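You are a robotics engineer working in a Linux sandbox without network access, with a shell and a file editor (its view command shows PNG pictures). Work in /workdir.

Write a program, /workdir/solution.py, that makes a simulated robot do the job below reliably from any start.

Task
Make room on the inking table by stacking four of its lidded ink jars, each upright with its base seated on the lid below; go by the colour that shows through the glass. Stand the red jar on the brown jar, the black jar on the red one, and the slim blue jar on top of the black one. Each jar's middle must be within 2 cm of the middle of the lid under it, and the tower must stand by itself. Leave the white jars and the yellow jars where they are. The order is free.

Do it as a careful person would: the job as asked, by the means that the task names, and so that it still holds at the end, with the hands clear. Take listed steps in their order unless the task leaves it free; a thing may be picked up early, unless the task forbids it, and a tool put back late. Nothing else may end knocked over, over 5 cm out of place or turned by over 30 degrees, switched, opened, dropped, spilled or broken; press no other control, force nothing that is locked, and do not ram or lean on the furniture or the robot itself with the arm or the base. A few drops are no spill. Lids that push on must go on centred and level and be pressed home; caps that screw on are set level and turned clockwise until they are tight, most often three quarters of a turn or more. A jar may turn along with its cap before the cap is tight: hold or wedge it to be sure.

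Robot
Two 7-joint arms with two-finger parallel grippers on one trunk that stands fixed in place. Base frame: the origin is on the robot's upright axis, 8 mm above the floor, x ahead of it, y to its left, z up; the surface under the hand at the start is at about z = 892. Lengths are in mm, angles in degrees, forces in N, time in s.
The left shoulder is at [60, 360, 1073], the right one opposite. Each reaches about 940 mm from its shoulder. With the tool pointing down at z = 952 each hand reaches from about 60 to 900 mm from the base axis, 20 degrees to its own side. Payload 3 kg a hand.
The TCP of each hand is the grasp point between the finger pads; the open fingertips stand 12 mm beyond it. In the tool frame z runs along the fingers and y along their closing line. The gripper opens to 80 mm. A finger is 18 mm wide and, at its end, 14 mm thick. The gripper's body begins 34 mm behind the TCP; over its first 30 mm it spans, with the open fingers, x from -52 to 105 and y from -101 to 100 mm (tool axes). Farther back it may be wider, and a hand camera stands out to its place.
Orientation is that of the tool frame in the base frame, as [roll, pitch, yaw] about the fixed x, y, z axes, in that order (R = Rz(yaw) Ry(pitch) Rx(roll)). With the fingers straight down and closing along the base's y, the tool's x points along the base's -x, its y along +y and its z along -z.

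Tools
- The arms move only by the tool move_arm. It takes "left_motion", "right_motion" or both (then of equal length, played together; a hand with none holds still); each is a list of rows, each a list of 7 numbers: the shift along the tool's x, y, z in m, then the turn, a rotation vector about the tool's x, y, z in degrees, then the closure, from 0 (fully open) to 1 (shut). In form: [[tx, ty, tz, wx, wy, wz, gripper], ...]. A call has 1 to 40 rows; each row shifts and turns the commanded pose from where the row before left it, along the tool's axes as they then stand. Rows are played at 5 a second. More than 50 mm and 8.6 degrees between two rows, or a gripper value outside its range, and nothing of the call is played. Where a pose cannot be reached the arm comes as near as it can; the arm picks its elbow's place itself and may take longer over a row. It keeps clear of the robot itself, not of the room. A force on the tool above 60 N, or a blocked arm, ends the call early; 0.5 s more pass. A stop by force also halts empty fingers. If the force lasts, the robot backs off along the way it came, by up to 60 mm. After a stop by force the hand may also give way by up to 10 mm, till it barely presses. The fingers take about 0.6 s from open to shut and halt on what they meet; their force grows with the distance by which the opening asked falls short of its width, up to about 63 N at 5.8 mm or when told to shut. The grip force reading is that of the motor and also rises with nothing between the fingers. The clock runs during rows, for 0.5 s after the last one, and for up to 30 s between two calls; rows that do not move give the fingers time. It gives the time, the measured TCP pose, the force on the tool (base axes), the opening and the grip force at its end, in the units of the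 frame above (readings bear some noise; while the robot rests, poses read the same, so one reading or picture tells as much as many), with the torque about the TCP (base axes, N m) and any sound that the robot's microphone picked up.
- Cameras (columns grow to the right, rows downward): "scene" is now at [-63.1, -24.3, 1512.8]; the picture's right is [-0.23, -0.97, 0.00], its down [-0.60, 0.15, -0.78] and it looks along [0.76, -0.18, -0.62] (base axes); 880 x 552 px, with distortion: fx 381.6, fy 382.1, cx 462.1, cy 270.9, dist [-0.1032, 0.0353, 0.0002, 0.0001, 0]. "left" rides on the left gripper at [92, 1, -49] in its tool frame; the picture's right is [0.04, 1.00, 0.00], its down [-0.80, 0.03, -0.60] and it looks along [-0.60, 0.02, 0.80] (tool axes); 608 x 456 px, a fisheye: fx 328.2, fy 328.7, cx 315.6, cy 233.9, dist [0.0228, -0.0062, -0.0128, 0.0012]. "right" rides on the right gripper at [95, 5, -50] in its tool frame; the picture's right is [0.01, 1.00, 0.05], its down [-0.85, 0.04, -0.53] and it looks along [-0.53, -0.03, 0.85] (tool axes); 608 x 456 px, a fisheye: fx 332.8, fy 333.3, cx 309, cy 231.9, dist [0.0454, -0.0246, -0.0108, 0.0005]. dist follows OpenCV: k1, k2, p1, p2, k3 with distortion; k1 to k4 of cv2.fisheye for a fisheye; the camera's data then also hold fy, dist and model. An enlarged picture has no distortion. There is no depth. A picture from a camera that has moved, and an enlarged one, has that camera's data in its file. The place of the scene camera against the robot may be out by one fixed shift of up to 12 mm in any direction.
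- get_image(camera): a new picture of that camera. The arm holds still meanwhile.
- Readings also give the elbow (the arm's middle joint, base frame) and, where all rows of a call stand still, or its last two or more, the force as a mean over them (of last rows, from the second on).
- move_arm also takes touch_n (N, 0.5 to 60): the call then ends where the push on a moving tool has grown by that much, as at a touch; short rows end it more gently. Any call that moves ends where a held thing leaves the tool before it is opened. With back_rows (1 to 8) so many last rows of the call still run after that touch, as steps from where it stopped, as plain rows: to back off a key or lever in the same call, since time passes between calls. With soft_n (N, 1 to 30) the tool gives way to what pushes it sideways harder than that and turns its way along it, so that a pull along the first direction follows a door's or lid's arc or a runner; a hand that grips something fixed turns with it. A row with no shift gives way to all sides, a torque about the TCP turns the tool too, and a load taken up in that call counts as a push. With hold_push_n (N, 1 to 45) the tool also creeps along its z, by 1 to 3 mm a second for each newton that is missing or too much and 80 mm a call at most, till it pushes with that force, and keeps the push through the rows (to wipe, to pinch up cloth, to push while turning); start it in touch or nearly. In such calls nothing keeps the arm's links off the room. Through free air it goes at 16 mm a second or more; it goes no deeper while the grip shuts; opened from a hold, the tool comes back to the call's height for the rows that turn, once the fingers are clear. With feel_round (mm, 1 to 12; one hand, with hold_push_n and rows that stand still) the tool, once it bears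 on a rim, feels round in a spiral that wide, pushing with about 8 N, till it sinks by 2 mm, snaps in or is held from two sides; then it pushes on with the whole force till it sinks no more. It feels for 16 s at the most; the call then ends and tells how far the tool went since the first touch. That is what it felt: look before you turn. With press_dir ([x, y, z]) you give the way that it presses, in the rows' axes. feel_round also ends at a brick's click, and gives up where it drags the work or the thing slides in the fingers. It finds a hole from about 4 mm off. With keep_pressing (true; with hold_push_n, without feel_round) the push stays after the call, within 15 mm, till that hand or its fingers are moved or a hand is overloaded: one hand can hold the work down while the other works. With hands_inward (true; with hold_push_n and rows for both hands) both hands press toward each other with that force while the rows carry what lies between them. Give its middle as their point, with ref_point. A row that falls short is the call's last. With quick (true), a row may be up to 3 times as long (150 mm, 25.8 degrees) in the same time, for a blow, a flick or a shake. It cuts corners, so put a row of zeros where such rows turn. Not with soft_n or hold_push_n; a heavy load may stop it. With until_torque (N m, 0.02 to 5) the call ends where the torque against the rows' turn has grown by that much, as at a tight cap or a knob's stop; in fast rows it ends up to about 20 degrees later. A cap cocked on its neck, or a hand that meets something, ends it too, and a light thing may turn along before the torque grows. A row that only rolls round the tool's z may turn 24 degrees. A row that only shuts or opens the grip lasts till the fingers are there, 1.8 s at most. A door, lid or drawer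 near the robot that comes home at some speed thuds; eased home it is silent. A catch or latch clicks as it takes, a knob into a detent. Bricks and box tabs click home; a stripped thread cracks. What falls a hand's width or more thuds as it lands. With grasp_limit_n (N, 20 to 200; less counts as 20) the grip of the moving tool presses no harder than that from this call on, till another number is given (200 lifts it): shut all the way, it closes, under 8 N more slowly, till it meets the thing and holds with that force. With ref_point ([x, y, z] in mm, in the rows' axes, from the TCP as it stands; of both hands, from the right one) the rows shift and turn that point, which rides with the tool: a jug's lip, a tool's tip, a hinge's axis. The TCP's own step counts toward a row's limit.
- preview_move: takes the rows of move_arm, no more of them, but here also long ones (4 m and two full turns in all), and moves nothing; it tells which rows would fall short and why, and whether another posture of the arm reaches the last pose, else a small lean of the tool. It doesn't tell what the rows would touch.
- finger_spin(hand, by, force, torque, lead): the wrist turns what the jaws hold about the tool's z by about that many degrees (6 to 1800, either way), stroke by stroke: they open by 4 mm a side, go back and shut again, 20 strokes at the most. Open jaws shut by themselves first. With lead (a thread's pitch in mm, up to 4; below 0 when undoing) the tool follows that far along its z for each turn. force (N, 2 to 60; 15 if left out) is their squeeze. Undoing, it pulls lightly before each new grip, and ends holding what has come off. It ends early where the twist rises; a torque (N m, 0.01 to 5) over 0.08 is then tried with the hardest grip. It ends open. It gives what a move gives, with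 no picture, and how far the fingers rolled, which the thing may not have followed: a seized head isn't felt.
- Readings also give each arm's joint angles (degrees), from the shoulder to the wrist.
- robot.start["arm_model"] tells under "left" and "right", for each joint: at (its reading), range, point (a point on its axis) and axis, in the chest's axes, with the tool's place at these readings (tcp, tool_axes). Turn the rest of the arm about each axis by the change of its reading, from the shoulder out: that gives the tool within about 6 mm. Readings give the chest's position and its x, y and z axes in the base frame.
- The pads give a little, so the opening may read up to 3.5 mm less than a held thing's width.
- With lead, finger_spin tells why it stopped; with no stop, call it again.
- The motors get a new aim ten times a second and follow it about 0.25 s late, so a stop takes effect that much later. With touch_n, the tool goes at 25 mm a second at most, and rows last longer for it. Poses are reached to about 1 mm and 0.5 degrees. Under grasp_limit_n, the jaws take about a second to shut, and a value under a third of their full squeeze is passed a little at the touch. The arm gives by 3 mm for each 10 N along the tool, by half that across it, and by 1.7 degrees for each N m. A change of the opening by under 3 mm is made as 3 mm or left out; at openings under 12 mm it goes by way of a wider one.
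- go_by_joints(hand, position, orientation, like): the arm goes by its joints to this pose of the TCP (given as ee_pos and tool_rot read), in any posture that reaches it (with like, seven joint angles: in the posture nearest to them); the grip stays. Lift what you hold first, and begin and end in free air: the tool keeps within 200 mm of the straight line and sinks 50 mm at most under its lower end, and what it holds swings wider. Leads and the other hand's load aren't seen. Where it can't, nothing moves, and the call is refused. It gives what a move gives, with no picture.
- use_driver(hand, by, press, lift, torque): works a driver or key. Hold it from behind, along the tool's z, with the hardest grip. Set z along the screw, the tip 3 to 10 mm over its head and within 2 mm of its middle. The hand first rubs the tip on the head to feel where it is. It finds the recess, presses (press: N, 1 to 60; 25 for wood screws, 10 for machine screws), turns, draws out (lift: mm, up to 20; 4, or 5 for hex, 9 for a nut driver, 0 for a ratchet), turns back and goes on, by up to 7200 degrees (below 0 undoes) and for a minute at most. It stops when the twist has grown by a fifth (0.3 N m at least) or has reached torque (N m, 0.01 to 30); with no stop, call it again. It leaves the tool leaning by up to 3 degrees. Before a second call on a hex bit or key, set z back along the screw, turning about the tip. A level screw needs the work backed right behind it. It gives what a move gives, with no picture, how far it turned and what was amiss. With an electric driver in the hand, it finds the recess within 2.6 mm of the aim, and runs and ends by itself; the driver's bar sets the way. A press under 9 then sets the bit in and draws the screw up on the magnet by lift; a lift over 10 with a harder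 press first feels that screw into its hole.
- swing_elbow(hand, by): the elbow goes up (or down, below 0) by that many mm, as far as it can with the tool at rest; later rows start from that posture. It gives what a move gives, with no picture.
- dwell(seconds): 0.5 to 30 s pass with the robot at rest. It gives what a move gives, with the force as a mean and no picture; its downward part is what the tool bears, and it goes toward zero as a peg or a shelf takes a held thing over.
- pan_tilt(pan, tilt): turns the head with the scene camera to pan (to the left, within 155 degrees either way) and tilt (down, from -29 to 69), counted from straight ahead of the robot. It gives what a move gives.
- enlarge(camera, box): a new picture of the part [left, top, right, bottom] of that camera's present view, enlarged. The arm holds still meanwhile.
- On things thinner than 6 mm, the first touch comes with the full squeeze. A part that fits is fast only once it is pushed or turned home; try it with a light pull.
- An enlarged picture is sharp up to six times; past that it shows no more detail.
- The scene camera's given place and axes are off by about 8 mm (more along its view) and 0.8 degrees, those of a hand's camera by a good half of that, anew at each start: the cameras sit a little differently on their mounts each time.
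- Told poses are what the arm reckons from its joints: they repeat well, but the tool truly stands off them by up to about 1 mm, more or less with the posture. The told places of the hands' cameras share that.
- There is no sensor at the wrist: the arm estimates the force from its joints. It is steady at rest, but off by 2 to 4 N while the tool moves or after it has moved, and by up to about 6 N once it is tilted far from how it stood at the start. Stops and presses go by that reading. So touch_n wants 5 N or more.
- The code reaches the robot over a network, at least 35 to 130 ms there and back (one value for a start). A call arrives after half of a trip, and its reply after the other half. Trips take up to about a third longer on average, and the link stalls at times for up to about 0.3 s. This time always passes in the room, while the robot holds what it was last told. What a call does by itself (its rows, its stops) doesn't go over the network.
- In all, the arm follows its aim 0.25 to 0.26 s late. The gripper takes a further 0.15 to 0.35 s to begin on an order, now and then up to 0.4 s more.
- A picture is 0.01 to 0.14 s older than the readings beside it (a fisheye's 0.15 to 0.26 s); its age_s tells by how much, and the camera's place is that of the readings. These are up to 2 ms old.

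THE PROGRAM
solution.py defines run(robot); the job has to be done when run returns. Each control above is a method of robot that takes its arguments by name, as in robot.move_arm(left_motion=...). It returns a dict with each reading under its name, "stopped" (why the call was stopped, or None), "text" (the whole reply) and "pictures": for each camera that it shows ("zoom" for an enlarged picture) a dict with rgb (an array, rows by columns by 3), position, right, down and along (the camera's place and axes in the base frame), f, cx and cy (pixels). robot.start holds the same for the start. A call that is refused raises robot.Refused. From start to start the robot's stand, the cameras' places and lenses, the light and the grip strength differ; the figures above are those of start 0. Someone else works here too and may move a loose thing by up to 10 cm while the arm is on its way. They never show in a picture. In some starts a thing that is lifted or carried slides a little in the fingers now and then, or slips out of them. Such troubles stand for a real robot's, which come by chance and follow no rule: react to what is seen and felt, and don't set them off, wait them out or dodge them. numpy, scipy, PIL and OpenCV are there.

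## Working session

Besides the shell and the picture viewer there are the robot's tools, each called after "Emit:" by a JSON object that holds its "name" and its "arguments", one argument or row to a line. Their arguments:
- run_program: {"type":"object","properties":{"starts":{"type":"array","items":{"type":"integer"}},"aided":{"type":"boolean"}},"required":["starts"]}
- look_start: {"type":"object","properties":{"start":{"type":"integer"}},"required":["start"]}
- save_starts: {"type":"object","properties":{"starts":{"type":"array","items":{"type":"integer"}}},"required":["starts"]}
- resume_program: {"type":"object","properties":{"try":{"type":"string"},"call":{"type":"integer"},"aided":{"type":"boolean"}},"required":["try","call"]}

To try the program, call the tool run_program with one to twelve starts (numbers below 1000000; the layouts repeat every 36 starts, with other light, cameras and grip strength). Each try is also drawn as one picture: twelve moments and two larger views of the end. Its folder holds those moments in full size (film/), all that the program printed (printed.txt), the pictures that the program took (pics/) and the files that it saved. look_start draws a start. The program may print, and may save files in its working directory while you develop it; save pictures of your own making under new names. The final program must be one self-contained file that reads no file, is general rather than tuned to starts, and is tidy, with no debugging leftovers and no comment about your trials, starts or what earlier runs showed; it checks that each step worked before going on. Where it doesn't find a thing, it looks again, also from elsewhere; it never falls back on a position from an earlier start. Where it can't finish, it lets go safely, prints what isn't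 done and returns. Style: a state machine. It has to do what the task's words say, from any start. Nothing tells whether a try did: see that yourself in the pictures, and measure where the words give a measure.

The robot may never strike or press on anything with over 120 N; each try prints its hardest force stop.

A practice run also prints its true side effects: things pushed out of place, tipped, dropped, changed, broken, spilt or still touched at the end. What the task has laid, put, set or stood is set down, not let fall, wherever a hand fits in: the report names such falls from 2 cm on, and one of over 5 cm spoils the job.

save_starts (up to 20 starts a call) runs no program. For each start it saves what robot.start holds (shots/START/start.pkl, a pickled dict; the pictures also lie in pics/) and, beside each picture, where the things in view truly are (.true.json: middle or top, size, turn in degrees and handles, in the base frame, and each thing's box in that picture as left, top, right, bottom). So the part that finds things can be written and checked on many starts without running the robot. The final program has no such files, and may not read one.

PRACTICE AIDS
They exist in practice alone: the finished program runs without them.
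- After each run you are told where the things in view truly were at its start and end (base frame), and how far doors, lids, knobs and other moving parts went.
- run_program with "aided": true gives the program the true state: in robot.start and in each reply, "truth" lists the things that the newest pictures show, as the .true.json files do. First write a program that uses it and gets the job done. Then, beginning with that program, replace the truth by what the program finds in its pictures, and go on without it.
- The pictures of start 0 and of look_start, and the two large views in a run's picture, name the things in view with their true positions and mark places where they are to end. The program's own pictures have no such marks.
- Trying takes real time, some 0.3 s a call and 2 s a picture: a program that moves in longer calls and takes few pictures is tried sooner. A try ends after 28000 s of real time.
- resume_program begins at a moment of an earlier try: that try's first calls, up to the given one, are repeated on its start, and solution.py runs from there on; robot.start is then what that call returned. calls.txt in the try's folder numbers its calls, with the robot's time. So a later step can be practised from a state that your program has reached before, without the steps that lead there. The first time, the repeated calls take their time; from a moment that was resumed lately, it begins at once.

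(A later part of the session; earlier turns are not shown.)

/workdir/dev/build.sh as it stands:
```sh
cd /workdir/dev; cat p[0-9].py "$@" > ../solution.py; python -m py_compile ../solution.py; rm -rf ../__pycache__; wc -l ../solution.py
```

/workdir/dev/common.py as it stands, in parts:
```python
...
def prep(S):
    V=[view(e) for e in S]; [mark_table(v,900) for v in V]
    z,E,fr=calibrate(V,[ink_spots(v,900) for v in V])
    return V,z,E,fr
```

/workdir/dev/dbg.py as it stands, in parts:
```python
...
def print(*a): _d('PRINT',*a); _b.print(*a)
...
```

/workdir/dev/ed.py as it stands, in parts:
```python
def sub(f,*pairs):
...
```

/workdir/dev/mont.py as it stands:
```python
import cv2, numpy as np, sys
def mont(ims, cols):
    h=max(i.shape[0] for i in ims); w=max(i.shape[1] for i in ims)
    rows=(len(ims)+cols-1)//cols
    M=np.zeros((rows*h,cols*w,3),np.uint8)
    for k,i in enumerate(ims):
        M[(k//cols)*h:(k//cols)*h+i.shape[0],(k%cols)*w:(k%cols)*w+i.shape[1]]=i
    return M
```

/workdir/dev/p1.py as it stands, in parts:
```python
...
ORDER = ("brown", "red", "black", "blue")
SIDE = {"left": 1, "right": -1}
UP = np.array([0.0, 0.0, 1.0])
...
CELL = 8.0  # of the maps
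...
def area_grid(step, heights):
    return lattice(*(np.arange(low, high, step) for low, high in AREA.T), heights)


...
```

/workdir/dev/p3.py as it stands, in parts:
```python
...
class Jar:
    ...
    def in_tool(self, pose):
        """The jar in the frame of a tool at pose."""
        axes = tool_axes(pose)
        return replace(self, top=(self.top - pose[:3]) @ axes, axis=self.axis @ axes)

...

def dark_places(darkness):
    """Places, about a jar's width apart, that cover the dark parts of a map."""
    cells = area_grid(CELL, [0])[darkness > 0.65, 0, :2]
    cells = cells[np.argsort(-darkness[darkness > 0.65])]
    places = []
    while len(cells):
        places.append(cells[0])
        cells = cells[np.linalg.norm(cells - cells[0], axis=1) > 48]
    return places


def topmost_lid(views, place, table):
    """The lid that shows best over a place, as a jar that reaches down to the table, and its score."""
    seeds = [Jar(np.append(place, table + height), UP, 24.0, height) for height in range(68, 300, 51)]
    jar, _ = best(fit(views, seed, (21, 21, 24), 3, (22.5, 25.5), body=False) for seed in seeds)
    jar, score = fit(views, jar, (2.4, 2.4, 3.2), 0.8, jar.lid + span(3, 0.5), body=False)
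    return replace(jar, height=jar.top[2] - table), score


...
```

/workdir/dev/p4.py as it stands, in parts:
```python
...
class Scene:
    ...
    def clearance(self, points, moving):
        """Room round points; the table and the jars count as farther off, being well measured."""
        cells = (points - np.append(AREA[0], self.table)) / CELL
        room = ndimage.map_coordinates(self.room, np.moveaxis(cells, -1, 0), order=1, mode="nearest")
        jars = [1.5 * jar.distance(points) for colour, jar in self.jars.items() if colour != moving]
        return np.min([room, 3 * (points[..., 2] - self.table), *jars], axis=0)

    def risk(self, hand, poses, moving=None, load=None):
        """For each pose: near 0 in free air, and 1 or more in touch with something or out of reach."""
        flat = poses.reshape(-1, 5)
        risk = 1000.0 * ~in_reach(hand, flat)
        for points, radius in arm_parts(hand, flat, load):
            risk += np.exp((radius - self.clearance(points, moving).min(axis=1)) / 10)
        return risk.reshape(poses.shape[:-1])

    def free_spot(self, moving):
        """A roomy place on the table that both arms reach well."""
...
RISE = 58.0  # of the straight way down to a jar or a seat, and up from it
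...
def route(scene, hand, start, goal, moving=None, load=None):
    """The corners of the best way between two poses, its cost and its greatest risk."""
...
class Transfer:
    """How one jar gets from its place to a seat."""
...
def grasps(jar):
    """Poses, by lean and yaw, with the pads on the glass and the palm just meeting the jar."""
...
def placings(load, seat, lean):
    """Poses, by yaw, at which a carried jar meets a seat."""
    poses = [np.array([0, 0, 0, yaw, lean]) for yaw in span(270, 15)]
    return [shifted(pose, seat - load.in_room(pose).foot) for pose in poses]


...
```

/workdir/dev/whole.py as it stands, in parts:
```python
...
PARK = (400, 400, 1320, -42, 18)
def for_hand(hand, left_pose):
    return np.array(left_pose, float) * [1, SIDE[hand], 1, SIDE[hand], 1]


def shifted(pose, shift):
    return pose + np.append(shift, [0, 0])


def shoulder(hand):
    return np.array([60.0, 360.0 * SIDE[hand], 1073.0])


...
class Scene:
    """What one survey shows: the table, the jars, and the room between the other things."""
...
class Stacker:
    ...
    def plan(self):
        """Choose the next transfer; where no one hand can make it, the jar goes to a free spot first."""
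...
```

```bash
cd /workdir/dev; cat p4.py
```

```text
# ---------------------------------------------------------------- the table and what stands on it

LEVELS = np.arange(0, 480, CELL)


def votes(views, masks, points):
    """In how many views each point falls on that view's mask, and in how many it shows at all."""
    counts = sum(sample(np.dstack([mask & view.open, view.open]), view.project(points))
                 for view, mask in zip(views, masks))
    return counts[..., 0], counts[..., 1]


def table_cells(views, table):
    """The cells that lie behind the table's front edge."""
    bare, seen = votes(views, [view.bare for view in views], area_grid(CELL, [table])[:, :, 0])
    patches, _ = ndimage.label(ndimage.binary_opening(bare > 0.6 * seen, iterations=2))
    widest = np.uint8(patches == np.bincount(patches[patches > 0], minlength=1).argmax())
    cv2.fillConvexPoly(widest, cv2.convexHull(cv2.findNonZero(widest)), 1)
    return widest.cumsum(axis=0) > 2


def darkness_map(views, table):
    """For each cell within reach, the share of views that show something dark on it."""
    grid = area_grid(CELL, table + np.array([15.0, 30.0, 45.0]))
    dark, seen = votes(views, [view.dark for view in views], grid)
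    nearest = np.min([np.linalg.norm(grid[:, :, 0] - shoulder(hand), axis=-1) for hand in SIDE], axis=0)
    return cv2.GaussianBlur((dark / np.maximum(seen, 3)).mean(axis=2), (0, 0), 1.2) * (nearest < 980)


def relief(views, table, jars):
    """How high things other than jars stand on each cell: as high as they hide the table in most views."""
    masks = [np.logical_or.reduce([cv2.morphologyEx(np.uint8(view.bare), cv2.MORPH_CLOSE, disc(3)) > 0,
                                   *(jar.mask(view) for jar in jars)]) for view in views]
    clear, seen = votes(views, masks, area_grid(CELL, table + 12 + LEVELS[LEVELS < 330]))
    evidence = np.cumsum((seen - clear) / (seen + 1) - 0.62, axis=2)
    return np.where(evidence.max(axis=2) > 0, LEVELS[evidence.argmax(axis=2)], 0)


class Scene:
    """What one survey shows: the table, the jars, and the room between the other things."""

    def __init__(self, views, table, earlier):
        self.table = table
        self.top = table_cells(views, table)
        darkness = darkness_map(views, table) * self.top
        known = earlier.jars if earlier else {}
        self.jars = standing_jars(views, table, dark_places(darkness), known)
        missing = {colour: jar for colour, jar in known.items() if colour not in self.jars}
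        if missing:
            places = dark_places(darkness * ~earlier.dark_things)
            self.jars |= fallen_jars(views, table, places, missing, self.jars)
        cells = area_grid(CELL, [table + 30])[:, :, 0]
        off_jars = np.min([np.full(self.top.shape, np.inf), *(jar.distance(cells) for jar in self.jars.values())], 0)
        self.dark_things = (darkness > 0.5) & (off_jars > 30)
        self.heights = ndimage.grey_opening(relief(views, table, self.jars.values()) * (self.top & (off_jars > 20)), 2)
        solid = LEVELS < self.heights[..., None]
        self.room = CELL * (ndimage.distance_transform_edt(~solid) - ndimage.distance_transform_edt(solid))

    def clearance(self, points, moving):
        """Room round points; the table and the jars count as farther off, being well measured."""
        cells = (points - np.append(AREA[0], self.table)) / CELL
        room = ndimage.map_coordinates(self.room, np.moveaxis(cells, -1, 0), order=1, mode="nearest")
        jars = [1.5 * jar.distance(points) for colour, jar in self.jars.items() if colour != moving]
        return np.min([room, 3 * (points[..., 2] - self.table), *jars], axis=0)

    def risk(self, hand, poses, moving=None, load=None):
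        """For each pose: near 0 in free air, and 1 or more in touch with something or out of reach."""
        flat = poses.reshape(-1, 5)
        risk = 1000.0 * ~in_reach(hand, flat)
        for points, radius in arm_parts(hand, flat, load):
            risk += np.exp((radius - self.clearance(points, moving).min(axis=1)) / 10)
        return risk.reshape(poses.shape[:-1])

    def free_spot(self, moving):
        """A roomy place on the table that both arms reach well."""
        spots = area_grid(CELL, [self.table])[:, :, 0]
        room = np.minimum(self.clearance(spots + 50 * UP, moving), 1.5 * CELL * ndimage.distance_transform_edt(self.top))
        stretch = np.max([np.linalg.norm(spots - shoulder(hand), axis=-1) for hand in SIDE], axis=0)
        bare = ndimage.maximum_filter(self.heights, size=11) <= CELL
        merit = room.clip(None, 140) - 0.3 * stretch + 1000 * (bare & self.top)
        return spots.reshape(-1, 3)[merit.argmax()].astype(float)


# ---------------------------------------------------------------- planning

RISE = 58.0  # of the straight way down to a jar or a seat, and up from it
GAP = 40.0  # under a carried jar, while its seat is looked at
TIPPING = -72.0  # change of lean after which a fallen jar settles on its next face


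def drawn_in(hand, pose):
    """The pose, moved toward the shoulder as far as it takes to reach it."""
    inward = across(shoulder(hand) - pose[:3], UP)
    poses = np.array([shifted(pose, way * inward) for way in range(0, 400, 10)])
    return poses[in_reach(hand, poses).argmax()]


def route(scene, hand, start, goal, moving=None, load=None):
    """The corners of the best way between two poses, its cost and its greatest risk."""
    ways = []
    for level in np.arange(min(start[2], goal[2], PARK[2]), PARK[2] + 40, 40):
        tops = [drawn_in(hand, shifted(end, max(level - end[2], 0) * UP)) for end in (start, goal)]
        risks = scene.risk(hand, between([start, *tops, goal], 25), moving, load)
        ways.append(([*tops, goal], risks.sum() + 0.002 * len(risks), risks.max()))
    return min(ways, key=lambda way: way[1])


@dataclass
class Transfer:
    """How one jar gets from its place to a seat."""
    colour: str
    onto: str  # colour of the jar that is its seat, or None for the table
    seat: np.ndarray
    hand: str
    pick: np.ndarray  # pose at which the palm meets the jar
    place: np.ndarray  # pose at which the jar meets the seat

    @property
    def hover(self):
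        return shifted(self.pick, RISE * UP)

    @property
    def lookout(self):
        """A pose over the seat from which the hand's camera sees it past the carried jar."""
        back = max(-self.place[4], 0) if self.onto else 0
        return shifted(self.place, GAP * UP - back * across(tool_axes(self.place)[:, 0], UP))


def grasps(jar):
    """Poses, by lean and yaw, with the pads on the glass and the palm just meeting the jar."""
    if jar.lying:
        heading = np.degrees(np.arctan2(-jar.axis[1], -jar.axis[0]))
        leans, yaws = np.meshgrid([15.0, 20.0, 25.0], heading + span(360, 360), indexing="ij")
        wall = jar.top - (WALL_DEPTH + 12) * jar.axis
        return np.dstack([np.broadcast_to(wall, (*leans.shape, 3)), yaws, leans])
    leans, yaws = np.meshgrid(span(45, 5), span(270, 15), indexing="ij")
    end, rim = (jar.top, jar.lid) if jar.upright else (jar.base, jar.radius)
    depths = (PALM - rim * abs(np.sin(np.radians(leans)))) / np.cos(np.radians(leans))
    return np.dstack([end - depths[..., None] * UP, yaws, leans])


def placings(load, seat, lean):
    """Poses, by yaw, at which a carried jar meets a seat."""
    poses = [np.array([0, 0, 0, yaw, lean]) for yaw in span(270, 15)]
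    return [shifted(pose, seat - load.in_room(pose).foot) for pose in poses]


def plan_transfer(scene, colour, onto=None, tipping=0.0):
    """The safest way to put a jar on another, or else on a free spot, and its greatest risk."""
    jar = scene.jars[colour]
    seat = scene.jars[onto].top if onto else scene.free_spot(colour)
    picks = grasps(jar)
    places = np.array([placings(jar.in_tool(pick), seat, pick[4] + tipping) for pick in picks[:, 0]])
    drafts = []
    for hand in SIDE:
        pick_costs, place_costs = (
            sum(scene.risk(hand, shifted(poses, rise * UP), colour) for rise in (0, RISE / 2, RISE))
            + 0.0004 * abs(poses[..., 3] - for_hand(hand, PARK)[3]) for poses in (picks, places))
        for k, lean in enumerate(picks[:, 0, 4]):
            turns = abs(picks[k, :, None, 3] - places[k, :, 3])
            costs = pick_costs[k, :, None] + place_costs[k] + 0.0006 * turns + 0.008 * abs(lean)
            i, j = np.unravel_index(costs.argmin(), costs.shape)
            drafts.append((costs[i, j], Transfer(colour, onto, seat, hand, picks[k, i], places[k, j])))
    plans = []
    for cost, transfer in sorted(drafts, key=lambda draft: draft[0])[:6]:
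        hand = transfer.hand
        _, going, going_risk = route(scene, hand, for_hand(hand, PARK), transfer.hover)
        _, carrying, carrying_risk = route(scene, hand, transfer.hover, transfer.lookout,
                                           colour, jar.in_tool(transfer.pick))
        end_risks = scene.risk(hand, np.array([transfer.pick, transfer.place]), colour)
        plans.append((cost + 0.3 * (going + carrying), transfer, max(going_risk, carrying_risk, *end_risks)))
    return min(plans, key=lambda plan: plan[0])[1:]
```

```bash
cd /workdir/dev; cat p5.py; cat dbg.py; cat x2.py; cat ed.py
```

```text
# ---------------------------------------------------------------- the robot's controls

MAX_ROWS = 40
FAST, CAREFUL = 40.0, 20.0  # mm a row
TOUCH = 5.5  # N


class Controls:
    """The robot, with its latest readings."""

    def __init__(self, robot):
        self.robot = robot
        self.readings = dict(robot.start)
        self.closure = dict.fromkeys(SIDE, 0.0)
        self.camera_errors = {}

    def call(self, control, **arguments):
        try:
            reply = getattr(self.robot, control)(**arguments)
        except self.robot.Refused as refusal:
            raise Setback(f"{control} was refused: {refusal}") from refusal
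        self.readings.update(reply)
        return reply

    def frame(self, hand):
        turn = Rotation.from_euler("xyz", self.readings[f"{hand}_tool_rot"], degrees=True)
        return np.array(self.readings[f"{hand}_ee_pos"], float), turn.as_matrix()

    def pose(self, hand):
        tcp, axes = self.frame(hand)
        middle = easy_yaw(hand, tcp - shoulder(hand))
        yaw, lean = np.degrees(np.arctan2([-axes[0, 1], -axes[2, 0]], [axes[1, 1], -axes[2, 2]]))
        return np.append(tcp, [middle + (yaw - middle + 180) % 360 - 180, lean])

    def width(self, hand):
        return self.readings[f"{hand}_width"]

    def rows(self, hand, poses):
        tcp, axes = self.frame(hand)
        rows = []
        for pose, next_axes in zip(poses, tool_axes(poses)):
            turn = Rotation.from_matrix(axes.T @ next_axes).as_rotvec(degrees=True)
            rows.append(np.hstack([(pose[:3] - tcp) @ axes / 1000, turn, self.closure[hand]]).tolist())
            tcp, axes = pose[:3], next_axes
        return rows

    def play(self, paths, **options):
        """Move the hands through their poses together; gives the reason if they were stopped."""
        length = max(map(len, paths.values()))
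        paths = {hand: np.pad(path, ((0, length - len(path)), (0, 0)), "edge") for hand, path in paths.items()}
        for first in range(0, length, MAX_ROWS):
            rows = {f"{hand}_motion": self.rows(hand, path[first:first + MAX_ROWS]) for hand, path in paths.items()}
            stopped = self.call("move_arm", **rows, **options)["stopped"]
            if stopped:
                return stopped
        return None

    def go(self, routes, step):
        """Move each hand along its corners, and check that it has arrived."""
        stopped = self.play({hand: between([self.pose(hand), *corners, corners[-1]], step)
                             for hand, corners in routes.items()})
        for hand, corners in routes.items():
            if abs(self.pose(hand) - corners[-1]).max() > 6:
                raise Setback(f"the {hand} hand fell short of its goal ({stopped or 'no stop'})")

    def rise(self, hand, by, step=CAREFUL):
        self.go({hand: [drawn_in(hand, shifted(self.pose(hand), by * UP))]}, step)

    def feel_down(self, hand, goal):
        """Go slowly toward a pose; gives the TCP's height at a touch, or None without one."""
        near = shifted(goal, np.clip(self.pose(hand)[2] - goal[2], 0, 13) * UP)
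        path = np.vstack([between([self.pose(hand), near], 2.5)[:-1], between([near, goal], 1.0)])
        return self.pose(hand)[2] if self.play({hand: path}, touch_n=TOUCH) else None

    def grip(self, hand, closure):
        self.closure[hand] = closure
        self.call("move_arm", **{f"{hand}_motion": [[0.0] * 6 + [closure]] * 4})
        return self.width(hand)

    def ease_open(self, hand):
        """Open by steps, so that a finger doesn't draw the glass along."""
        held = self.width(hand)
        for more in (4, 8, 14, OPENING):
            self.grip(hand, max(1 - (held + more) / OPENING, 0.0))

    def look(self, hand):
        view = View(hand, self.call("get_image", camera=hand)["pictures"][hand])
        view.correct(self.camera_errors.get(hand, np.zeros(6)))
        hide_hand(view, *self.frame(hand), self.width(hand))
        return view

    def look_from_head(self, pan):
        self.call("pan_tilt", pan=pan, tilt=33)
        height, width = self.robot.start["pictures"]["scene"]["rgb"].shape[:2]
        box = [int(share * side) for share in (0.21, 0.79) for side in (width, height)]
        return View("scene", self.call("enlarge", camera="scene", box=box)["pictures"]["zoom"])


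# ---------------------------------------------------------------- the job

CENTRED = 11.0  # a top jar farther than this from the middle of its seat is shifted
ALLOWED = 17.0  # the task's 20 mm, less what the cameras may be off
MAX_SETBACKS = 9
MAX_TRANSFERS = 12


class State(Enum):
    SURVEY = auto()
    PLAN = auto()
    APPROACH = auto()
    GRASP = auto()
    CENTRE = auto()
    CARRY = auto()
    SET_DOWN = auto()
    RELEASE = auto()
    PUT_BACK = auto()
    LET_GO = auto()
    WITHDRAW = auto()
    DONE = auto()
    GIVEN_UP = auto()


class Stacker:
    """Each state has a method of its name, which gives the next state or raises a Setback."""

    def __init__(self, robot):
        self.controls = Controls(robot)
        self.scene = None
        self.seen = {}  # the jars of the latest survey, till one is handled
        self.transfer = None
        self.grasped_at = None  # pose at which the fingers shut
        self.load = None  # the carried jar, in the tool's frame
        self.load_face = None  # how it looked when it was grasped
        self.setbacks = 0
        self.transfers = 0

    def run(self):
        state = State.SURVEY
        while state not in (State.DONE, State.GIVEN_UP):
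            try:
                state = getattr(self, state.name.lower())()
            except Setback as setback:
                print(f"{state.name}: {setback}")
                state = self.after_setback(state)
        self.report()

    def after_setback(self, state):
        self.setbacks += 1
        if self.load is not None:
            return {State.PUT_BACK: State.LET_GO, State.RELEASE: State.LET_GO}.get(state, State.PUT_BACK)
        if state in (State.SURVEY, State.PLAN, State.WITHDRAW):
            return State.SURVEY if self.setbacks < MAX_SETBACKS else State.GIVEN_UP
        return State.WITHDRAW

    def offset(self, lower, upper):
        """How far a jar stands from the middle of another's lid; infinite if it isn't on it."""
        if lower not in self.seen or upper not in self.seen:
            return np.inf
        seat, jar = self.seen[lower], self.seen[upper]
        seated = seat.upright and abs(jar.foot[2] - seat.top[2]) < 8
        return apart(jar.middle, seat.top) if seated else np.inf

    def report(self):
        for lower, upper in zip(ORDER, ORDER[1:]):
            offset = self.offset(lower, upper)
            if offset <= ALLOWED:
                print(f"Done: the {upper} jar stands on the {lower} one, {offset:.0f} mm off its middle.")
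            else:
                print(f"Not done: the {upper} jar wasn't seen standing centred on the {lower} one.")

    def survey(self):
        """Look at the table from both hands and the head; each setback changes the viewpoints."""
        controls = self.controls
        detour = 25 * (0, -1, 1)[self.setbacks % 3] * np.array([-1, 1, 0, 0.4, 0])
        poses = {hand: controls.pose(hand) for hand in SIDE}
        controls.go({hand: [drawn_in(hand, shifted(pose, max(TOUR[1][2] - pose[2], 0) * UP))]
                     for hand, pose in poses.items()}, FAST)
        views = []
        for stop in [*(TOUR + detour), PARK]:
            controls.go({hand: [drawn_in(hand, for_hand(hand, stop))] for hand in SIDE}, FAST)
            views += [controls.look(hand) for hand in SIDE]
        for hand in SIDE:
            controls.call("swing_elbow", hand=hand, by=100)
        views.append(controls.look_from_head(pan=float(detour[3])))
        for view in views:
            mark_table(view, TABLE_GUESS)
        table, errors, agreement = calibrate(views, [ink_spots(view, TABLE_GUESS) for view in views])
        if agreement < 0.55:
            raise Setback("the pictures of the table don't agree")
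        controls.camera_errors = errors
        scene = Scene(views, table, self.scene)
        self.seen = dict(scene.jars)
        if len(self.seen) < len(ORDER):
            raise Setback("no jar found for " + ", ".join(colour for colour in ORDER if colour not in self.seen))
        self.scene = scene
        return State.PLAN

    def next_move(self):
        """The jar to move next and the one to stand it on (None: the table), or None when all is done."""
        for colour in ORDER:
            if not self.seen[colour].upright:
                return colour, None
        offsets = np.array([self.offset(*pair) for pair in zip(ORDER, ORDER[1:])])
        top = np.isfinite(offsets).sum()
        if (offsets[:max(top - 1, 0)] > ALLOWED).any():
            return ORDER[top], None
        if top and offsets[top - 1] > (CENTRED if self.transfers < MAX_TRANSFERS / 2 else ALLOWED):
            return ORDER[top], ORDER[top - 1]
        return (ORDER[top + 1], ORDER[top]) if top < len(offsets) else None

    def plan(self):
        """Choose the next transfer; where no one hand can make it, the jar goes to a free spot first."""
        move = self.next_move()
        if move is None:
            return State.DONE
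        if self.setbacks >= MAX_SETBACKS or self.transfers >= MAX_TRANSFERS:
            return State.GIVEN_UP
        colour, onto = move
        tipping = 0.0 if self.seen[colour].upright else TIPPING
        self.transfer, risk = plan_transfer(self.scene, colour, onto, tipping)
        if risk > 0.7:
            aside, aside_risk = plan_transfer(self.scene, colour)
            if aside_risk < risk - 0.3 and apart(aside.pick, aside.place) > 50:
                self.transfer, risk = aside, aside_risk
        if risk > 1.5:
            raise Setback(f"there is no clear way to move the {colour} jar")
        self.transfers += 1
        self.seen = {}
        return State.APPROACH

    def travel(self, goal, step):
        hand = self.transfer.hand
        moving = None if self.load is None else self.transfer.colour
        corners, _, _ = route(self.scene, hand, self.controls.pose(hand), goal, moving, self.load)
        self.controls.go({hand: corners}, step)

    def confirm(self, view, colour):
        """Check from near by that a jar is still in its place; gives a correction to that place."""
        jar = self.scene.jars[colour]
        seen, score = fit([view], jar, (16, 16, 0), 1, jar.lid + span(1, 0.5))
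        miss = square_to(seen.top - jar.top, unit(seen.top - view.position))
        if score < 0.3 or np.linalg.norm(miss) > 7:
            raise Setback(f"the {colour} jar isn't where it was")
        return square_to(miss, UP) / 2

    def approach(self):
        self.travel(self.transfer.hover, FAST)
        return State.GRASP

    def grasp(self):
        """Take the jar by its glass. If it stands on the table, the palm feels for it to get the depth right."""
        controls, transfer = self.controls, self.transfer
        hand, jar = transfer.hand, self.scene.jars[transfer.colour]
        pick = shifted(transfer.pick, self.confirm(controls.look(hand), transfer.colour))
        stacked = jar.foot[2] > self.scene.table + 20
        steady = not (stacked or jar.lying)
        touch = controls.feel_down(hand, shifted(pick, (-9 if steady else 3) * UP))
        if touch is not None and touch > pick[2] + 10:
            raise Setback(f"the hand met something above the {transfer.colour} jar")
        if touch is not None:
            pick[2] = touch
            controls.go({hand: [shifted(pick, 2 * UP)]}, CAREFUL)
        elif steady:
            raise Setback(f"the palm didn't meet the {transfer.colour} jar")
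        width = controls.grip(hand, 1.0)
        if abs(width - 2 * jar.radius) > 6:
            raise Setback(f"the fingers shut to {width:.0f} mm, which isn't the {transfer.colour} jar's width")
        self.grasped_at = controls.pose(hand)
        jar = jar.moved((pick - transfer.pick)[:3])
        self.load, self.load_face = jar.in_tool(self.grasped_at), face(controls.look(hand), jar)
        return State.CENTRE if stacked and transfer.onto else State.CARRY

    def centre(self):
        """Shift a jar that is on its seat already, barely clear of the lid."""
        place = shifted(self.grasped_at, square_to(self.transfer.seat - self.load.in_room(self.grasped_at).base, UP))
        self.controls.go({self.transfer.hand: [shifted(pose, 4 * UP) for pose in (self.grasped_at, place)]}, 4)
        self.grasped_at = place
        if self.lower(place) is None:
            raise Setback(f"the {self.transfer.colour} jar didn't meet its seat")
        return State.RELEASE

    def carried_jar(self):
        """Check the grip, and give a new view with the jar as it now sits in the fingers."""
        controls, hand = self.controls, self.transfer.hand
        if controls.width(hand) < 2 * self.load.radius - 6:
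            raise Setback(f"the {self.transfer.colour} jar has slipped")
        view, pose = controls.look(hand), controls.pose(hand)
        jar = self.load.in_room(pose)
        slides = lattice(span(16, 1), [0], np.arange(-5, 20)).reshape(-1, 3) @ tool_axes(pose).T
        return view, jar.moved(shift_of(self.load_face, view, jar, slides))

    def carry(self):
        self.controls.rise(self.transfer.hand, self.transfer.hover[2] - self.grasped_at[2])
        self.carried_jar()
        self.travel(self.transfer.lookout, CAREFUL)
        return State.SET_DOWN

    def lower(self, place):
        """Lower the hand till the jar bears on something; gives how far above place, or None."""
        hand, goal = self.transfer.hand, shifted(place, -9 * UP)
        last = np.inf
        touch = self.controls.feel_down(hand, goal)
        while touch is not None and place[2] + 4 < touch < last - 2:
            last, touch = touch, self.controls.feel_down(hand, goal)
        return None if touch is None else touch - place[2]

    def set_down(self):
        """Line the jar up with its seat by sight, and lower it by touch."""
        controls, transfer = self.controls, self.transfer
        view, jar = self.carried_jar()
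        view.open &= ~jar.mask(view)
        seat = transfer.seat + (self.confirm(view, transfer.onto) if transfer.onto else 0)
        place = np.append(controls.pose(transfer.hand)[:3] + seat - jar.foot, transfer.place[3:])
        controls.go({transfer.hand: [shifted(place, (jar.foot[2] - seat[2]) * UP)]}, CAREFUL)
        above = self.lower(place)
        if controls.width(transfer.hand) < self.load.lid:
            raise Setback(f"the {transfer.colour} jar has left the fingers")
        if above is None or (above > 8 and self.carried_jar()[1].foot[2] > seat[2] + 8):
            raise Setback(f"the {transfer.colour} jar didn't meet its seat at the right height")
        return State.RELEASE

    def release(self):
        """Open the fingers; if one of them takes the jar along, shut them to bring it back."""
        controls, hand = self.controls, self.transfer.hand
        jar = self.load.in_room(controls.pose(hand))
        before = face(controls.look(hand), jar)
        drags = lattice(span(4, 1), span(16, 1), [0]).reshape(-1, 3) @ controls.frame(hand)[1].T
        controls.ease_open(hand)
        for _ in range(3):
            drag = shift_of(before, controls.look(hand), jar, drags)
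            if jar.axis[2] < 0.99 or np.linalg.norm(drag) < 7:
                break
            controls.grip(hand, 1.0)
            controls.ease_open(hand)
        if controls.width(hand) < OPENING - 5:
            raise Setback("the fingers didn't open")
        self.scene.jars[self.transfer.colour], self.load = jar, None
        return State.WITHDRAW

    def put_back(self):
        """Return a jar that is still in the fingers to where it came from."""
        controls, hand = self.controls, self.transfer.hand
        if controls.grip(hand, 1.0) < self.load.lid:
            self.load = None
            return State.WITHDRAW
        if apart(controls.pose(hand), self.grasped_at) > 10:
            controls.rise(hand, GAP / 2)
            self.travel(self.transfer.hover, CAREFUL)
        if self.lower(self.grasped_at) is None:
            raise Setback("the jar didn't meet its old place")
        return State.RELEASE

    def let_go(self):
        """Last resort with a jar in the fingers: set it on whatever is right under it."""
        place = self.controls.pose(self.transfer.hand)
        place[2] += self.scene.table - self.load.in_room(place).foot[2]
        self.load = None
        self.lower(place)
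        return State.WITHDRAW

    def withdraw(self):
        hand = self.transfer.hand
        if self.controls.closure[hand]:
            self.controls.ease_open(hand)
        self.controls.rise(hand, RISE)
        self.travel(for_hand(hand, PARK), FAST)
        return State.SURVEY


def run(robot):
    Stacker(robot).run()


# ======== development only
import pickle as _pk, time as _time, builtins as _b
_LOG=[]
def _d(*a):
    with open('dbg.txt','a') as f: _b.print(*a,file=f)
def print(*a): _d('PRINT',*a); _b.print(*a)
np.set_printoptions(precision=1,suppress=True,linewidth=250)
_call=Controls.call
def _c(self,control,**k):
    r=_call(self,control,**k)
    if control in('get_image','enlarge'):
        _LOG.append(dict(tag=_ST[0],cam=k['camera'],pic=list(r['pictures'].values())[0],truth=r.get('truth'),state={a:b for a,b in self.readings.items() if a not in('pictures','truth','text','arm_model')}))
        if _ST[0]!='survey': _d('   pic',len(_LOG)-1,k['camera'],[(t['centre'],t.get('tilt')) for t in r.get('truth',[]) if t['name']=='ink jar'][:4] if _ST[0]!='survey' else '')
    if control=='move_arm':
        for h in SIDE:
            if h+'_motion' in k and (_ST[0]!='survey' or r['stopped']): _d('   ',r['t'],h,len(k[h+'_motion']),self.pose(h),'F',r[h+'_wrist_force'],'w',r[h+'_width'],r[h+'_finger_force'],'elb',np.array(r[h+'_elbow'])-arm_joints(h,self.pose(h))[2],(r['stopped'] or '')[:70],{a:b for a,b in r.items() if 'sound' in a or 'heard' in a} or '')
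    return r
Controls.call=_c
_ST=['']
def _wrap(o,n,state=False,show=True):
    f=getattr(o,n) if not isinstance(o,dict) else o[n]
    def g(*a,**k):
        if state: _ST[0]=n; _d('STATE',n,a[0].controls.readings['t'])
        r=f(*a,**k)
        if not state and show: _d('  ',n,'->',r)
        return r
    o.update({n:g}) if isinstance(o,dict) else setattr(o,n,g)
for _s in State:
    if hasattr(Stacker,_s.name.lower()): _wrap(Stacker,_s.name.lower(),True)
for _n in('confirm','lower'): _wrap(Stacker,_n)
Jar.__repr__=lambda j:f"{j.top} {'' if j.axis[2]==1 else j.axis*10} r{j.lid} h{j.height:.1f}"
for _n in('calibrate','standing_jars','fallen_jars','plan_transfer'): _wrap(globals(),_n)
_fit=fit
def fit(views,jar,*a,**k):
    r=_fit(views,jar,*a,**k)
    if len(views)==1: _d('   fit',round(r[1],2),r[0].top-jar.top)
    return r
_so=shift_of
def shift_of(f,v,j,sh):
    r=_so(f,v,j,sh); _d('   slide',r,'like %.2f %.2f'%tuple(face(v,j,[r,(0,0,0)])@f[0])); return r
_run=run
def run(robot):
    try: _run(robot)
    finally: _pk.dump(_LOG,open('log.pkl','wb'))


_todo=['blue','black']
_plan=Stacker.plan
def _p(self):
    if _todo and all(j.upright for j in self.seen.values()):
        self.transfer,risk=plan_transfer(self.scene,_todo.pop(0),None,TIPPING); self.seen={}
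        return State.APPROACH
    return _plan(self)
Stacker.plan=_p
def sub(f,*pairs):
    s=open(f).read()
    for a,b in zip(pairs[::2],pairs[1::2]):
        if isinstance(a,tuple):
            i=s.index(a[0]); j=s.index(a[1],i) if a[1] else len(s); s=s[:i]+b+s[j:]
        else:
            assert s.count(a)==1,(f,s.count(a),a); s=s.replace(a,b)
    open(f,'w').write(s)
```

```bash
cd /workdir/dev; cat t13.py; cat t12.py; cat cache.py; cat common.py; ls ../runs
```

```text
from cache import *
np.set_printoptions(precision=0)
V,z,E,fr,T,TT=get('/workdir/runs/005_start4'); t0=time.time(); sc=Scene(V,z,None); print(time.time()-t0,list(sc.jars),len(dark_places(darkness_map(V,z)*sc.top)))
for n in ('blue','red'):
    print(plan_transfer(sc,n,None,TIPPING)); j=sc.jars[n]
    for a in range(0,360,45):
        ax=np.array([np.cos(np.radians(a)),np.sin(np.radians(a)),0]); sc.jars[n]=replace(j,axis=ax,top=j.base+j.radius*UP+ax*j.height/2)
        t,r=plan_transfer(sc,n,None,TIPPING); print(n,a,t.hand,t.pick,t.place,round(r,2))
    sc.jars[n]=j
from common import *
np.set_printoptions(precision=2)
def surveys(L):
    S=[e for e in L if e['tag']=='survey']; return [S[i:i+9] for i in range(0,len(S),9)]
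known={n:Jar(np.zeros(3),UP,21.5 if n=='blue' else 25.2,data.H[n]-.5) for n in data.NAMES}
def study(S,ims,every=False):
    V,z,E,fr=prep(S)
    for p in dark_places(V,z):
        j,s=topmost_lid(V,p,z)
        if j.height>95 and s>.45: continue
        t0=time.time(); F={n:fallen_jar(V,p,z,known[n]) for n in('red','black','blue')}
        n=max(F,key=lambda n:F[n][1]); f=F[n][0]; full=fit(V,j,(0,0,0),1)[1]
        print(p,'stand %.2f %.2f h%.0f r%.1f'%(s,full,j.height,j.lid),np.array([ink_mismatch(V,j,c) for c in ORDER]),'| fallen',np.array([F[n][1] for n in F]),f.middle.round(),f.axis,np.array([ink_mismatch(V,f,c) for c in ORDER]))
        if F[n][1]>max(full,.3):
            for v,e in zip(V,S):
                im=cv2.resize(np.uint8(e['pic']['rgb'])[...,::-1],None,fx=2,fy=2)
                for q in v.project(f.outline(v.position)[0]): cv2.circle(im,(int(2*q[0]+1),int(2*q[1]+1)),1,(0,255,0),-1)
                c=v.project(f.middle[None])[0]*2; ims.append(cv2.getRectSubPix(im,(160,160),(float(c[0]),float(c[1]))))
if __name__=='__main__':
    ims=[]
    study(surveys(data.load('/workdir/runs/008_start9'))[6],ims); print()
    study(data.survey(data.load('/workdir/runs/006_start14'),'b'),ims)
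    cv2.imwrite('m0.png',mont(ims,9))
from common import *
import pickle
def get(d,tag='a'):
    f='/tmp/c_'+d.split('/')[-1]+tag+'.pkl'
    if os.path.exists(f): return pickle.load(open(f,'rb'))
    L=data.load(d); S=data.survey(L,tag)
    out=(*prep(S),data.truth(S[-1]),L[0]['truth']+S[-1]['truth']) if S else None
    pickle.dump(out,open(f,'wb')); return out
import os; os.environ['OMP_NUM_THREADS']='1'; os.environ['OPENBLAS_NUM_THREADS']='1'
import sys,time,glob; sys.path.insert(0,'/workdir/dev')
src=''.join(open(f).read() for f in sorted(glob.glob('/workdir/dev/p[0-9].py')))
if not os.path.exists('/workdir/dev/whole.py') or open('/workdir/dev/whole.py').read()!=src: open('/workdir/dev/whole.py','w').write(src)
from whole import *; import whole, data
from mont import mont
np.set_printoptions(precision=1,suppress=True,linewidth=200)
def view(e,E=None):
    v=View(e['cam'],e['pic']); h=e['cam']
    if E: v.correct(E[h])
    if h!='scene':
        s=e['state']; hide_hand(v,np.array(s[h+'_ee_pos']),Rotation.from_euler('xyz',s[h+'_tool_rot'],degrees=True).as_matrix(),s[h+'_width'])
    return v
def prep(S):
    V=[view(e) for e in S]; [mark_table(v,900) for v in V]
    z,E,fr=calibrate(V,[ink_spots(v,900) for v in V])
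    return V,z,E,fr
002_start0
003_start0
004_start1
004_start5
004_start7
004_start8
005_start10
005_start12
005_start15
005_start16
005_start17
005_start19
005_start4
005_start6
006_start11
006_start13
006_start14
006_start17
006_start18
006_start2
006_start3
006_start9
007_start10
007_start12
008_start0
008_start1
008_start11
008_start17
008_start2
008_start3
008_start4
008_start5
008_start6
008_start7
008_start8
008_start9
009_start9
010_start9
```

```bash
cd /workdir/dev; cat > e1.py <<'EOF'
from ed import sub
sub('p4.py',
('    def free_spot(self, moving):','\n\n# ---------------------------------------------------------------- planning'),
'''    def free_spots(self, moving):
        """A few roomy places on the table that both arms reach well, the best first."""
        spots = area_grid(CELL, [self.table])[:, :, 0]
        inland = CELL * ndimage.distance_transform_edt(self.top)
        room = np.minimum(self.clearance(spots + 50 * UP, moving), 1.5 * inland)
        stretch = np.max([np.linalg.norm(spots - shoulder(hand), axis=-1) for hand in SIDE], axis=0)
        free = (ndimage.maximum_filter(self.heights, size=11) <= CELL) & (room > 75)
        return spread_out(spots[free], (room.clip(None, 140) - 0.3 * stretch)[free], 90)[:4]
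''',
('def plan_transfer(scene',None),
'''def end_costs(scene, hand, poses, moving):
    """The cost of going straight down to each pose and up again."""
    risks = sum(scene.risk(hand, shifted(poses, rise * UP), moving) for rise in (0, RISE / 2, RISE))
    return risks + 0.0004 * abs(poses[..., 3] - for_hand(hand, PARK)[3])


def drafts(scene, colour, onto, tipping):
    """For each seat, hand and lean: the transfer that is cheapest at its two ends, after that cost."""
    jar = scene.jars[colour]
    picks = grasps(jar)
    pick_costs = {hand: end_costs(scene, hand, picks, colour) for hand in SIDE}
    for rank, seat in enumerate([scene.jars[onto].top] if onto else scene.free_spots(colour)):
        places = np.array([placings(jar.in_tool(pick), seat, pick[4] + tipping) for pick in picks[:, 0]])
        turns = abs(picks[:, :, None, 3] - places[:, None, :, 3])
        for hand in SIDE:
            place_costs = end_costs(scene, hand, places, colour)
            for k, costs in enumerate(pick_costs[hand][:, :, None] + place_costs[:, None] + 0.0006 * turns):
                i, j = np.unravel_index(costs.argmin(), costs.shape)
                cost = costs[i, j] + 0.008 * abs(picks[k, i, 4]) + 0.1 * rank
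                yield cost, Transfer(colour, onto, seat, hand, picks[k, i], places[k, j])


def plan_transfer(scene, colour, onto=None, tipping=0.0):
    """The safest way to put a jar on another, or else on a free spot, and its greatest risk."""
    plans = [(np.inf, None, np.inf)]
    for cost, transfer in sorted(drafts(scene, colour, onto, tipping), key=lambda draft: draft[0])[:6]:
        hand, load = transfer.hand, scene.jars[colour].in_tool(transfer.pick)
        _, going, going_risk = route(scene, hand, for_hand(hand, PARK), transfer.hover)
        _, carrying, carrying_risk = route(scene, hand, transfer.hover, transfer.lookout, colour, load)
        end_risks = scene.risk(hand, np.array([transfer.pick, transfer.place]), colour)
        plans.append((cost + 0.3 * (going + carrying), transfer, max(going_risk, carrying_risk, *end_risks)))
    return min(plans, key=lambda plan: plan[0])[1:]
''')
sub('p3.py',('def dark_places(darkness):','\n\ndef topmost_lid'),
'''def spread_out(points, merits, gap):
    """Points in the order of their merits, without those that are within gap of a better one."""
    points, chosen = points[np.argsort(-merits)], []
    while len(points):
        chosen.append(points[0].astype(float))
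        points = points[np.linalg.norm(points - points[0], axis=1) > gap]
    return chosen


def dark_places(darkness):
    """Places, about a jar's width apart, that cover the dark parts of a map."""
    dark = darkness > 0.65
    return spread_out(area_grid(CELL, [0])[dark, 0, :2], darkness[dark], 48)
''')
EOF
python e1.py; python t13.py
```

```text
8.53504729270935 ['red', 'blue', 'black', 'brown'] 10
(Transfer(colour='blue', onto=None, seat=array([524.,   0., 904.]), hand='left', pick=array([ 725.,   52.,  949., -150.,   10.]), place=array([ 487.,  -21.,  942., -150.,  -62.])), np.float64(0.09400529365532068))
blue 0 left [ 720.   52.  930. -180.   15.] [ 749.  109.  943. -150.  -57.] 1000.01
blue 45 left [ 721.   48.  930. -135.   15.] [ 747.  111.  943. -135.  -57.] 0.07
blue 90 left [725.  47. 930. -90.  15.] [ 745.  113.  943. -120.  -57.] 0.08
blue 135 left [729.  48. 930. -45.  15.] [573. 295. 943. -45. -57.] 0.32
blue 180 left [730.  52. 930.  -0.  15.] [570. 288. 943.   0. -57.] 0.27
blue 225 left [729.  56. 930.  45.  15.] [729.  -2. 943.  75. -57.] 8.03
blue 270 right [725.  58. 930.  90.  15.] [534.  -0. 943. 180. -57.] 0.16
blue 315 right [721.  56. 930. 135.  15.] [749.  99. 943. 150. -57.] 1000.28
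(Transfer(colour='red', onto=None, seat=array([532., -48., 904.]), hand='left', pick=array([ 610.,  -32.,  934., -105.,   10.]), place=array([ 507.,  -62.,  941., -150.,  -62.])), np.float64(0.13563299466763762))
red 0 right [597. -32. 934. 180.  20.] [537. -48. 930. 180. -52.] 0.17
red 45 left [ 601.  -41.  934. -135.   15.] [ 537.  -47.  930. -165.  -57.] 2.56
red 90 left [610. -45. 934. -90.  15.] [ 537.  -47.  930. -165.  -57.] 0.61
red 135 left [619. -41. 934. -45.  20.] [532. -43. 930. -90. -52.] 0.33
red 180 right [623. -32. 934.  -0.  20.] [529. -53. 930.  60. -52.] 0.18
red 225 right [619. -23. 934.  45.  20.] [529. -53. 930.  60. -52.] 0.18
red 270 right [610. -19. 934.  90.  15.] [533. -53. 930. 105. -57.] 0.56
red 315 right [601. -23. 934. 135.  20.] [537. -48. 930. 180. -52.] 0.14
```

```bash
cd /workdir/dev; cat > t14.py <<'EOF'
from common import *
from multiprocessing import Pool
np.set_printoptions(precision=0)
def surveys(L):
    S=[e for e in L if e['tag']=='survey']; return [S[i:i+9] for i in range(0,len(S),9)]
def one(d):
    out=[d]; sc=None
    for S in surveys(data.load(d)):
        if len(S)<9: continue
        t0=time.time(); V,z,E,fr=prep(S); s=Scene(V,z,sc)
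        out.append('  %.0fs '%(time.time()-t0)+' '.join('%s%s%s'%(c[:3],s.jars[c].top,'' if s.jars[c].upright else 'FALLEN') if c in s.jars else 'NO-'+c for c in ORDER))
        if len(s.jars)==4: sc=s
    return '\n'.join(out)
if __name__=='__main__':
    with Pool(2) as p:
        for r in p.imap(one,sorted(sum((glob.glob('/workdir/runs/'+a) for a in sys.argv[1:]),[]))): print(r,flush=True)
EOF
python -c "import common"; (python t14.py '007*' '008*' > /tmp/t14.txt 2>&1 &) ; sh build.sh dbg.py x2.py
```

```text
1196 ../solution.py
```

Emit:
{"name": "run_program", "arguments": {
  "starts": [40],
  "aided": true
}}

```text
start 40: the program ran to its end; ended at 303 s after 190 calls; force stops 0; side effects: caddy jar tipped; picture: runs/011_start40/film.png
truly, at the start (base frame, mm): ink jar middle [610.0, -32.0, 931.0], turned -2.0 degrees; ink jar middle [615.0, -188.0, 931.0], turned -3.0 degrees; ink jar middle [784.0, -106.0, 933.0], turned -1.0 degrees; ink jar middle [724.0, 53.0, 938.0], turned -5.0 degrees; lid middle [615.0, -188.0, 957.0], turned -3.0 degrees; lid middle [576.0, -351.0, 967.0], turned 10.0 degrees; ink jar middle [576.0, -351.0, 936.0], turned 10.0 degrees; lid middle [610.0, -32.0, 957.0], turned -2.0 degrees; lid middle [643.0, -395.0, 962.0], turned -24.0 degrees; ink jar middle [643.0, -395.0, 933.0], turned -24.0 degrees; lid middle [724.0, 53.0, 972.0], turned -5.0 degrees; lid middle [784.0, -106.0, 962.0], turned -1.0 degrees; lid middle [758.0, 455.0, 1143.0], turned -56.0 degrees; drawing ink bottle middle [758.0, 455.0, 1025.0], turned -56.0 degrees; lid middle [578.0, -581.0, 947.0], turned 23.0 degrees; water spray bottle trigger middle [876.0, -441.0, 1082.0], turned to -0.0 degrees (shut 0.0, open 20.0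)
truly, at the end (base frame, mm): ink jar middle [610.0, -32.0, 931.0], turned -2.0 degrees; ink jar middle [615.0, -188.0, 931.0], turned -3.0 degrees; ink jar middle [784.0, -106.0, 933.0], turned -1.0 degrees; ink jar middle [515.0, -127.0, 927.0], turned -62.0 degrees; lid middle [576.0, -351.0, 967.0], turned 10.0 degrees; lid middle [758.0, 455.0, 1143.0], turned -56.0 degrees; lid middle [643.0, -395.0, 962.0], turned -24.0 degrees; ink jar middle [576.0, -351.0, 936.0], turned 10.0 degrees; lid middle [578.0, -581.0, 947.0], turned 23.0 degrees
truly, parts that move: water spray bottle trigger turns from 0 (shut) to 20 (open) degrees: -0 at the start, -0 to -0 on the way, -0 at the end
SURVEY: no jar found for blue
SURVEY: no jar found for blue
SURVEY: no jar found for brown, blue
SURVEY: no jar found for blue
SURVEY: no jar found for brown, blue
SURVEY: no jar found for brown, blue
SURVEY: no jar found for blue
SURVEY: no jar found for brown, blue
SURVEY: no jar found for brown, blue
Not done: the red jar wasn't seen standing centred on the brown one.
Not done: the black jar wasn't seen standing centred on the red one.
Not done: the blue jar wasn't seen standing centred on the black one.
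```

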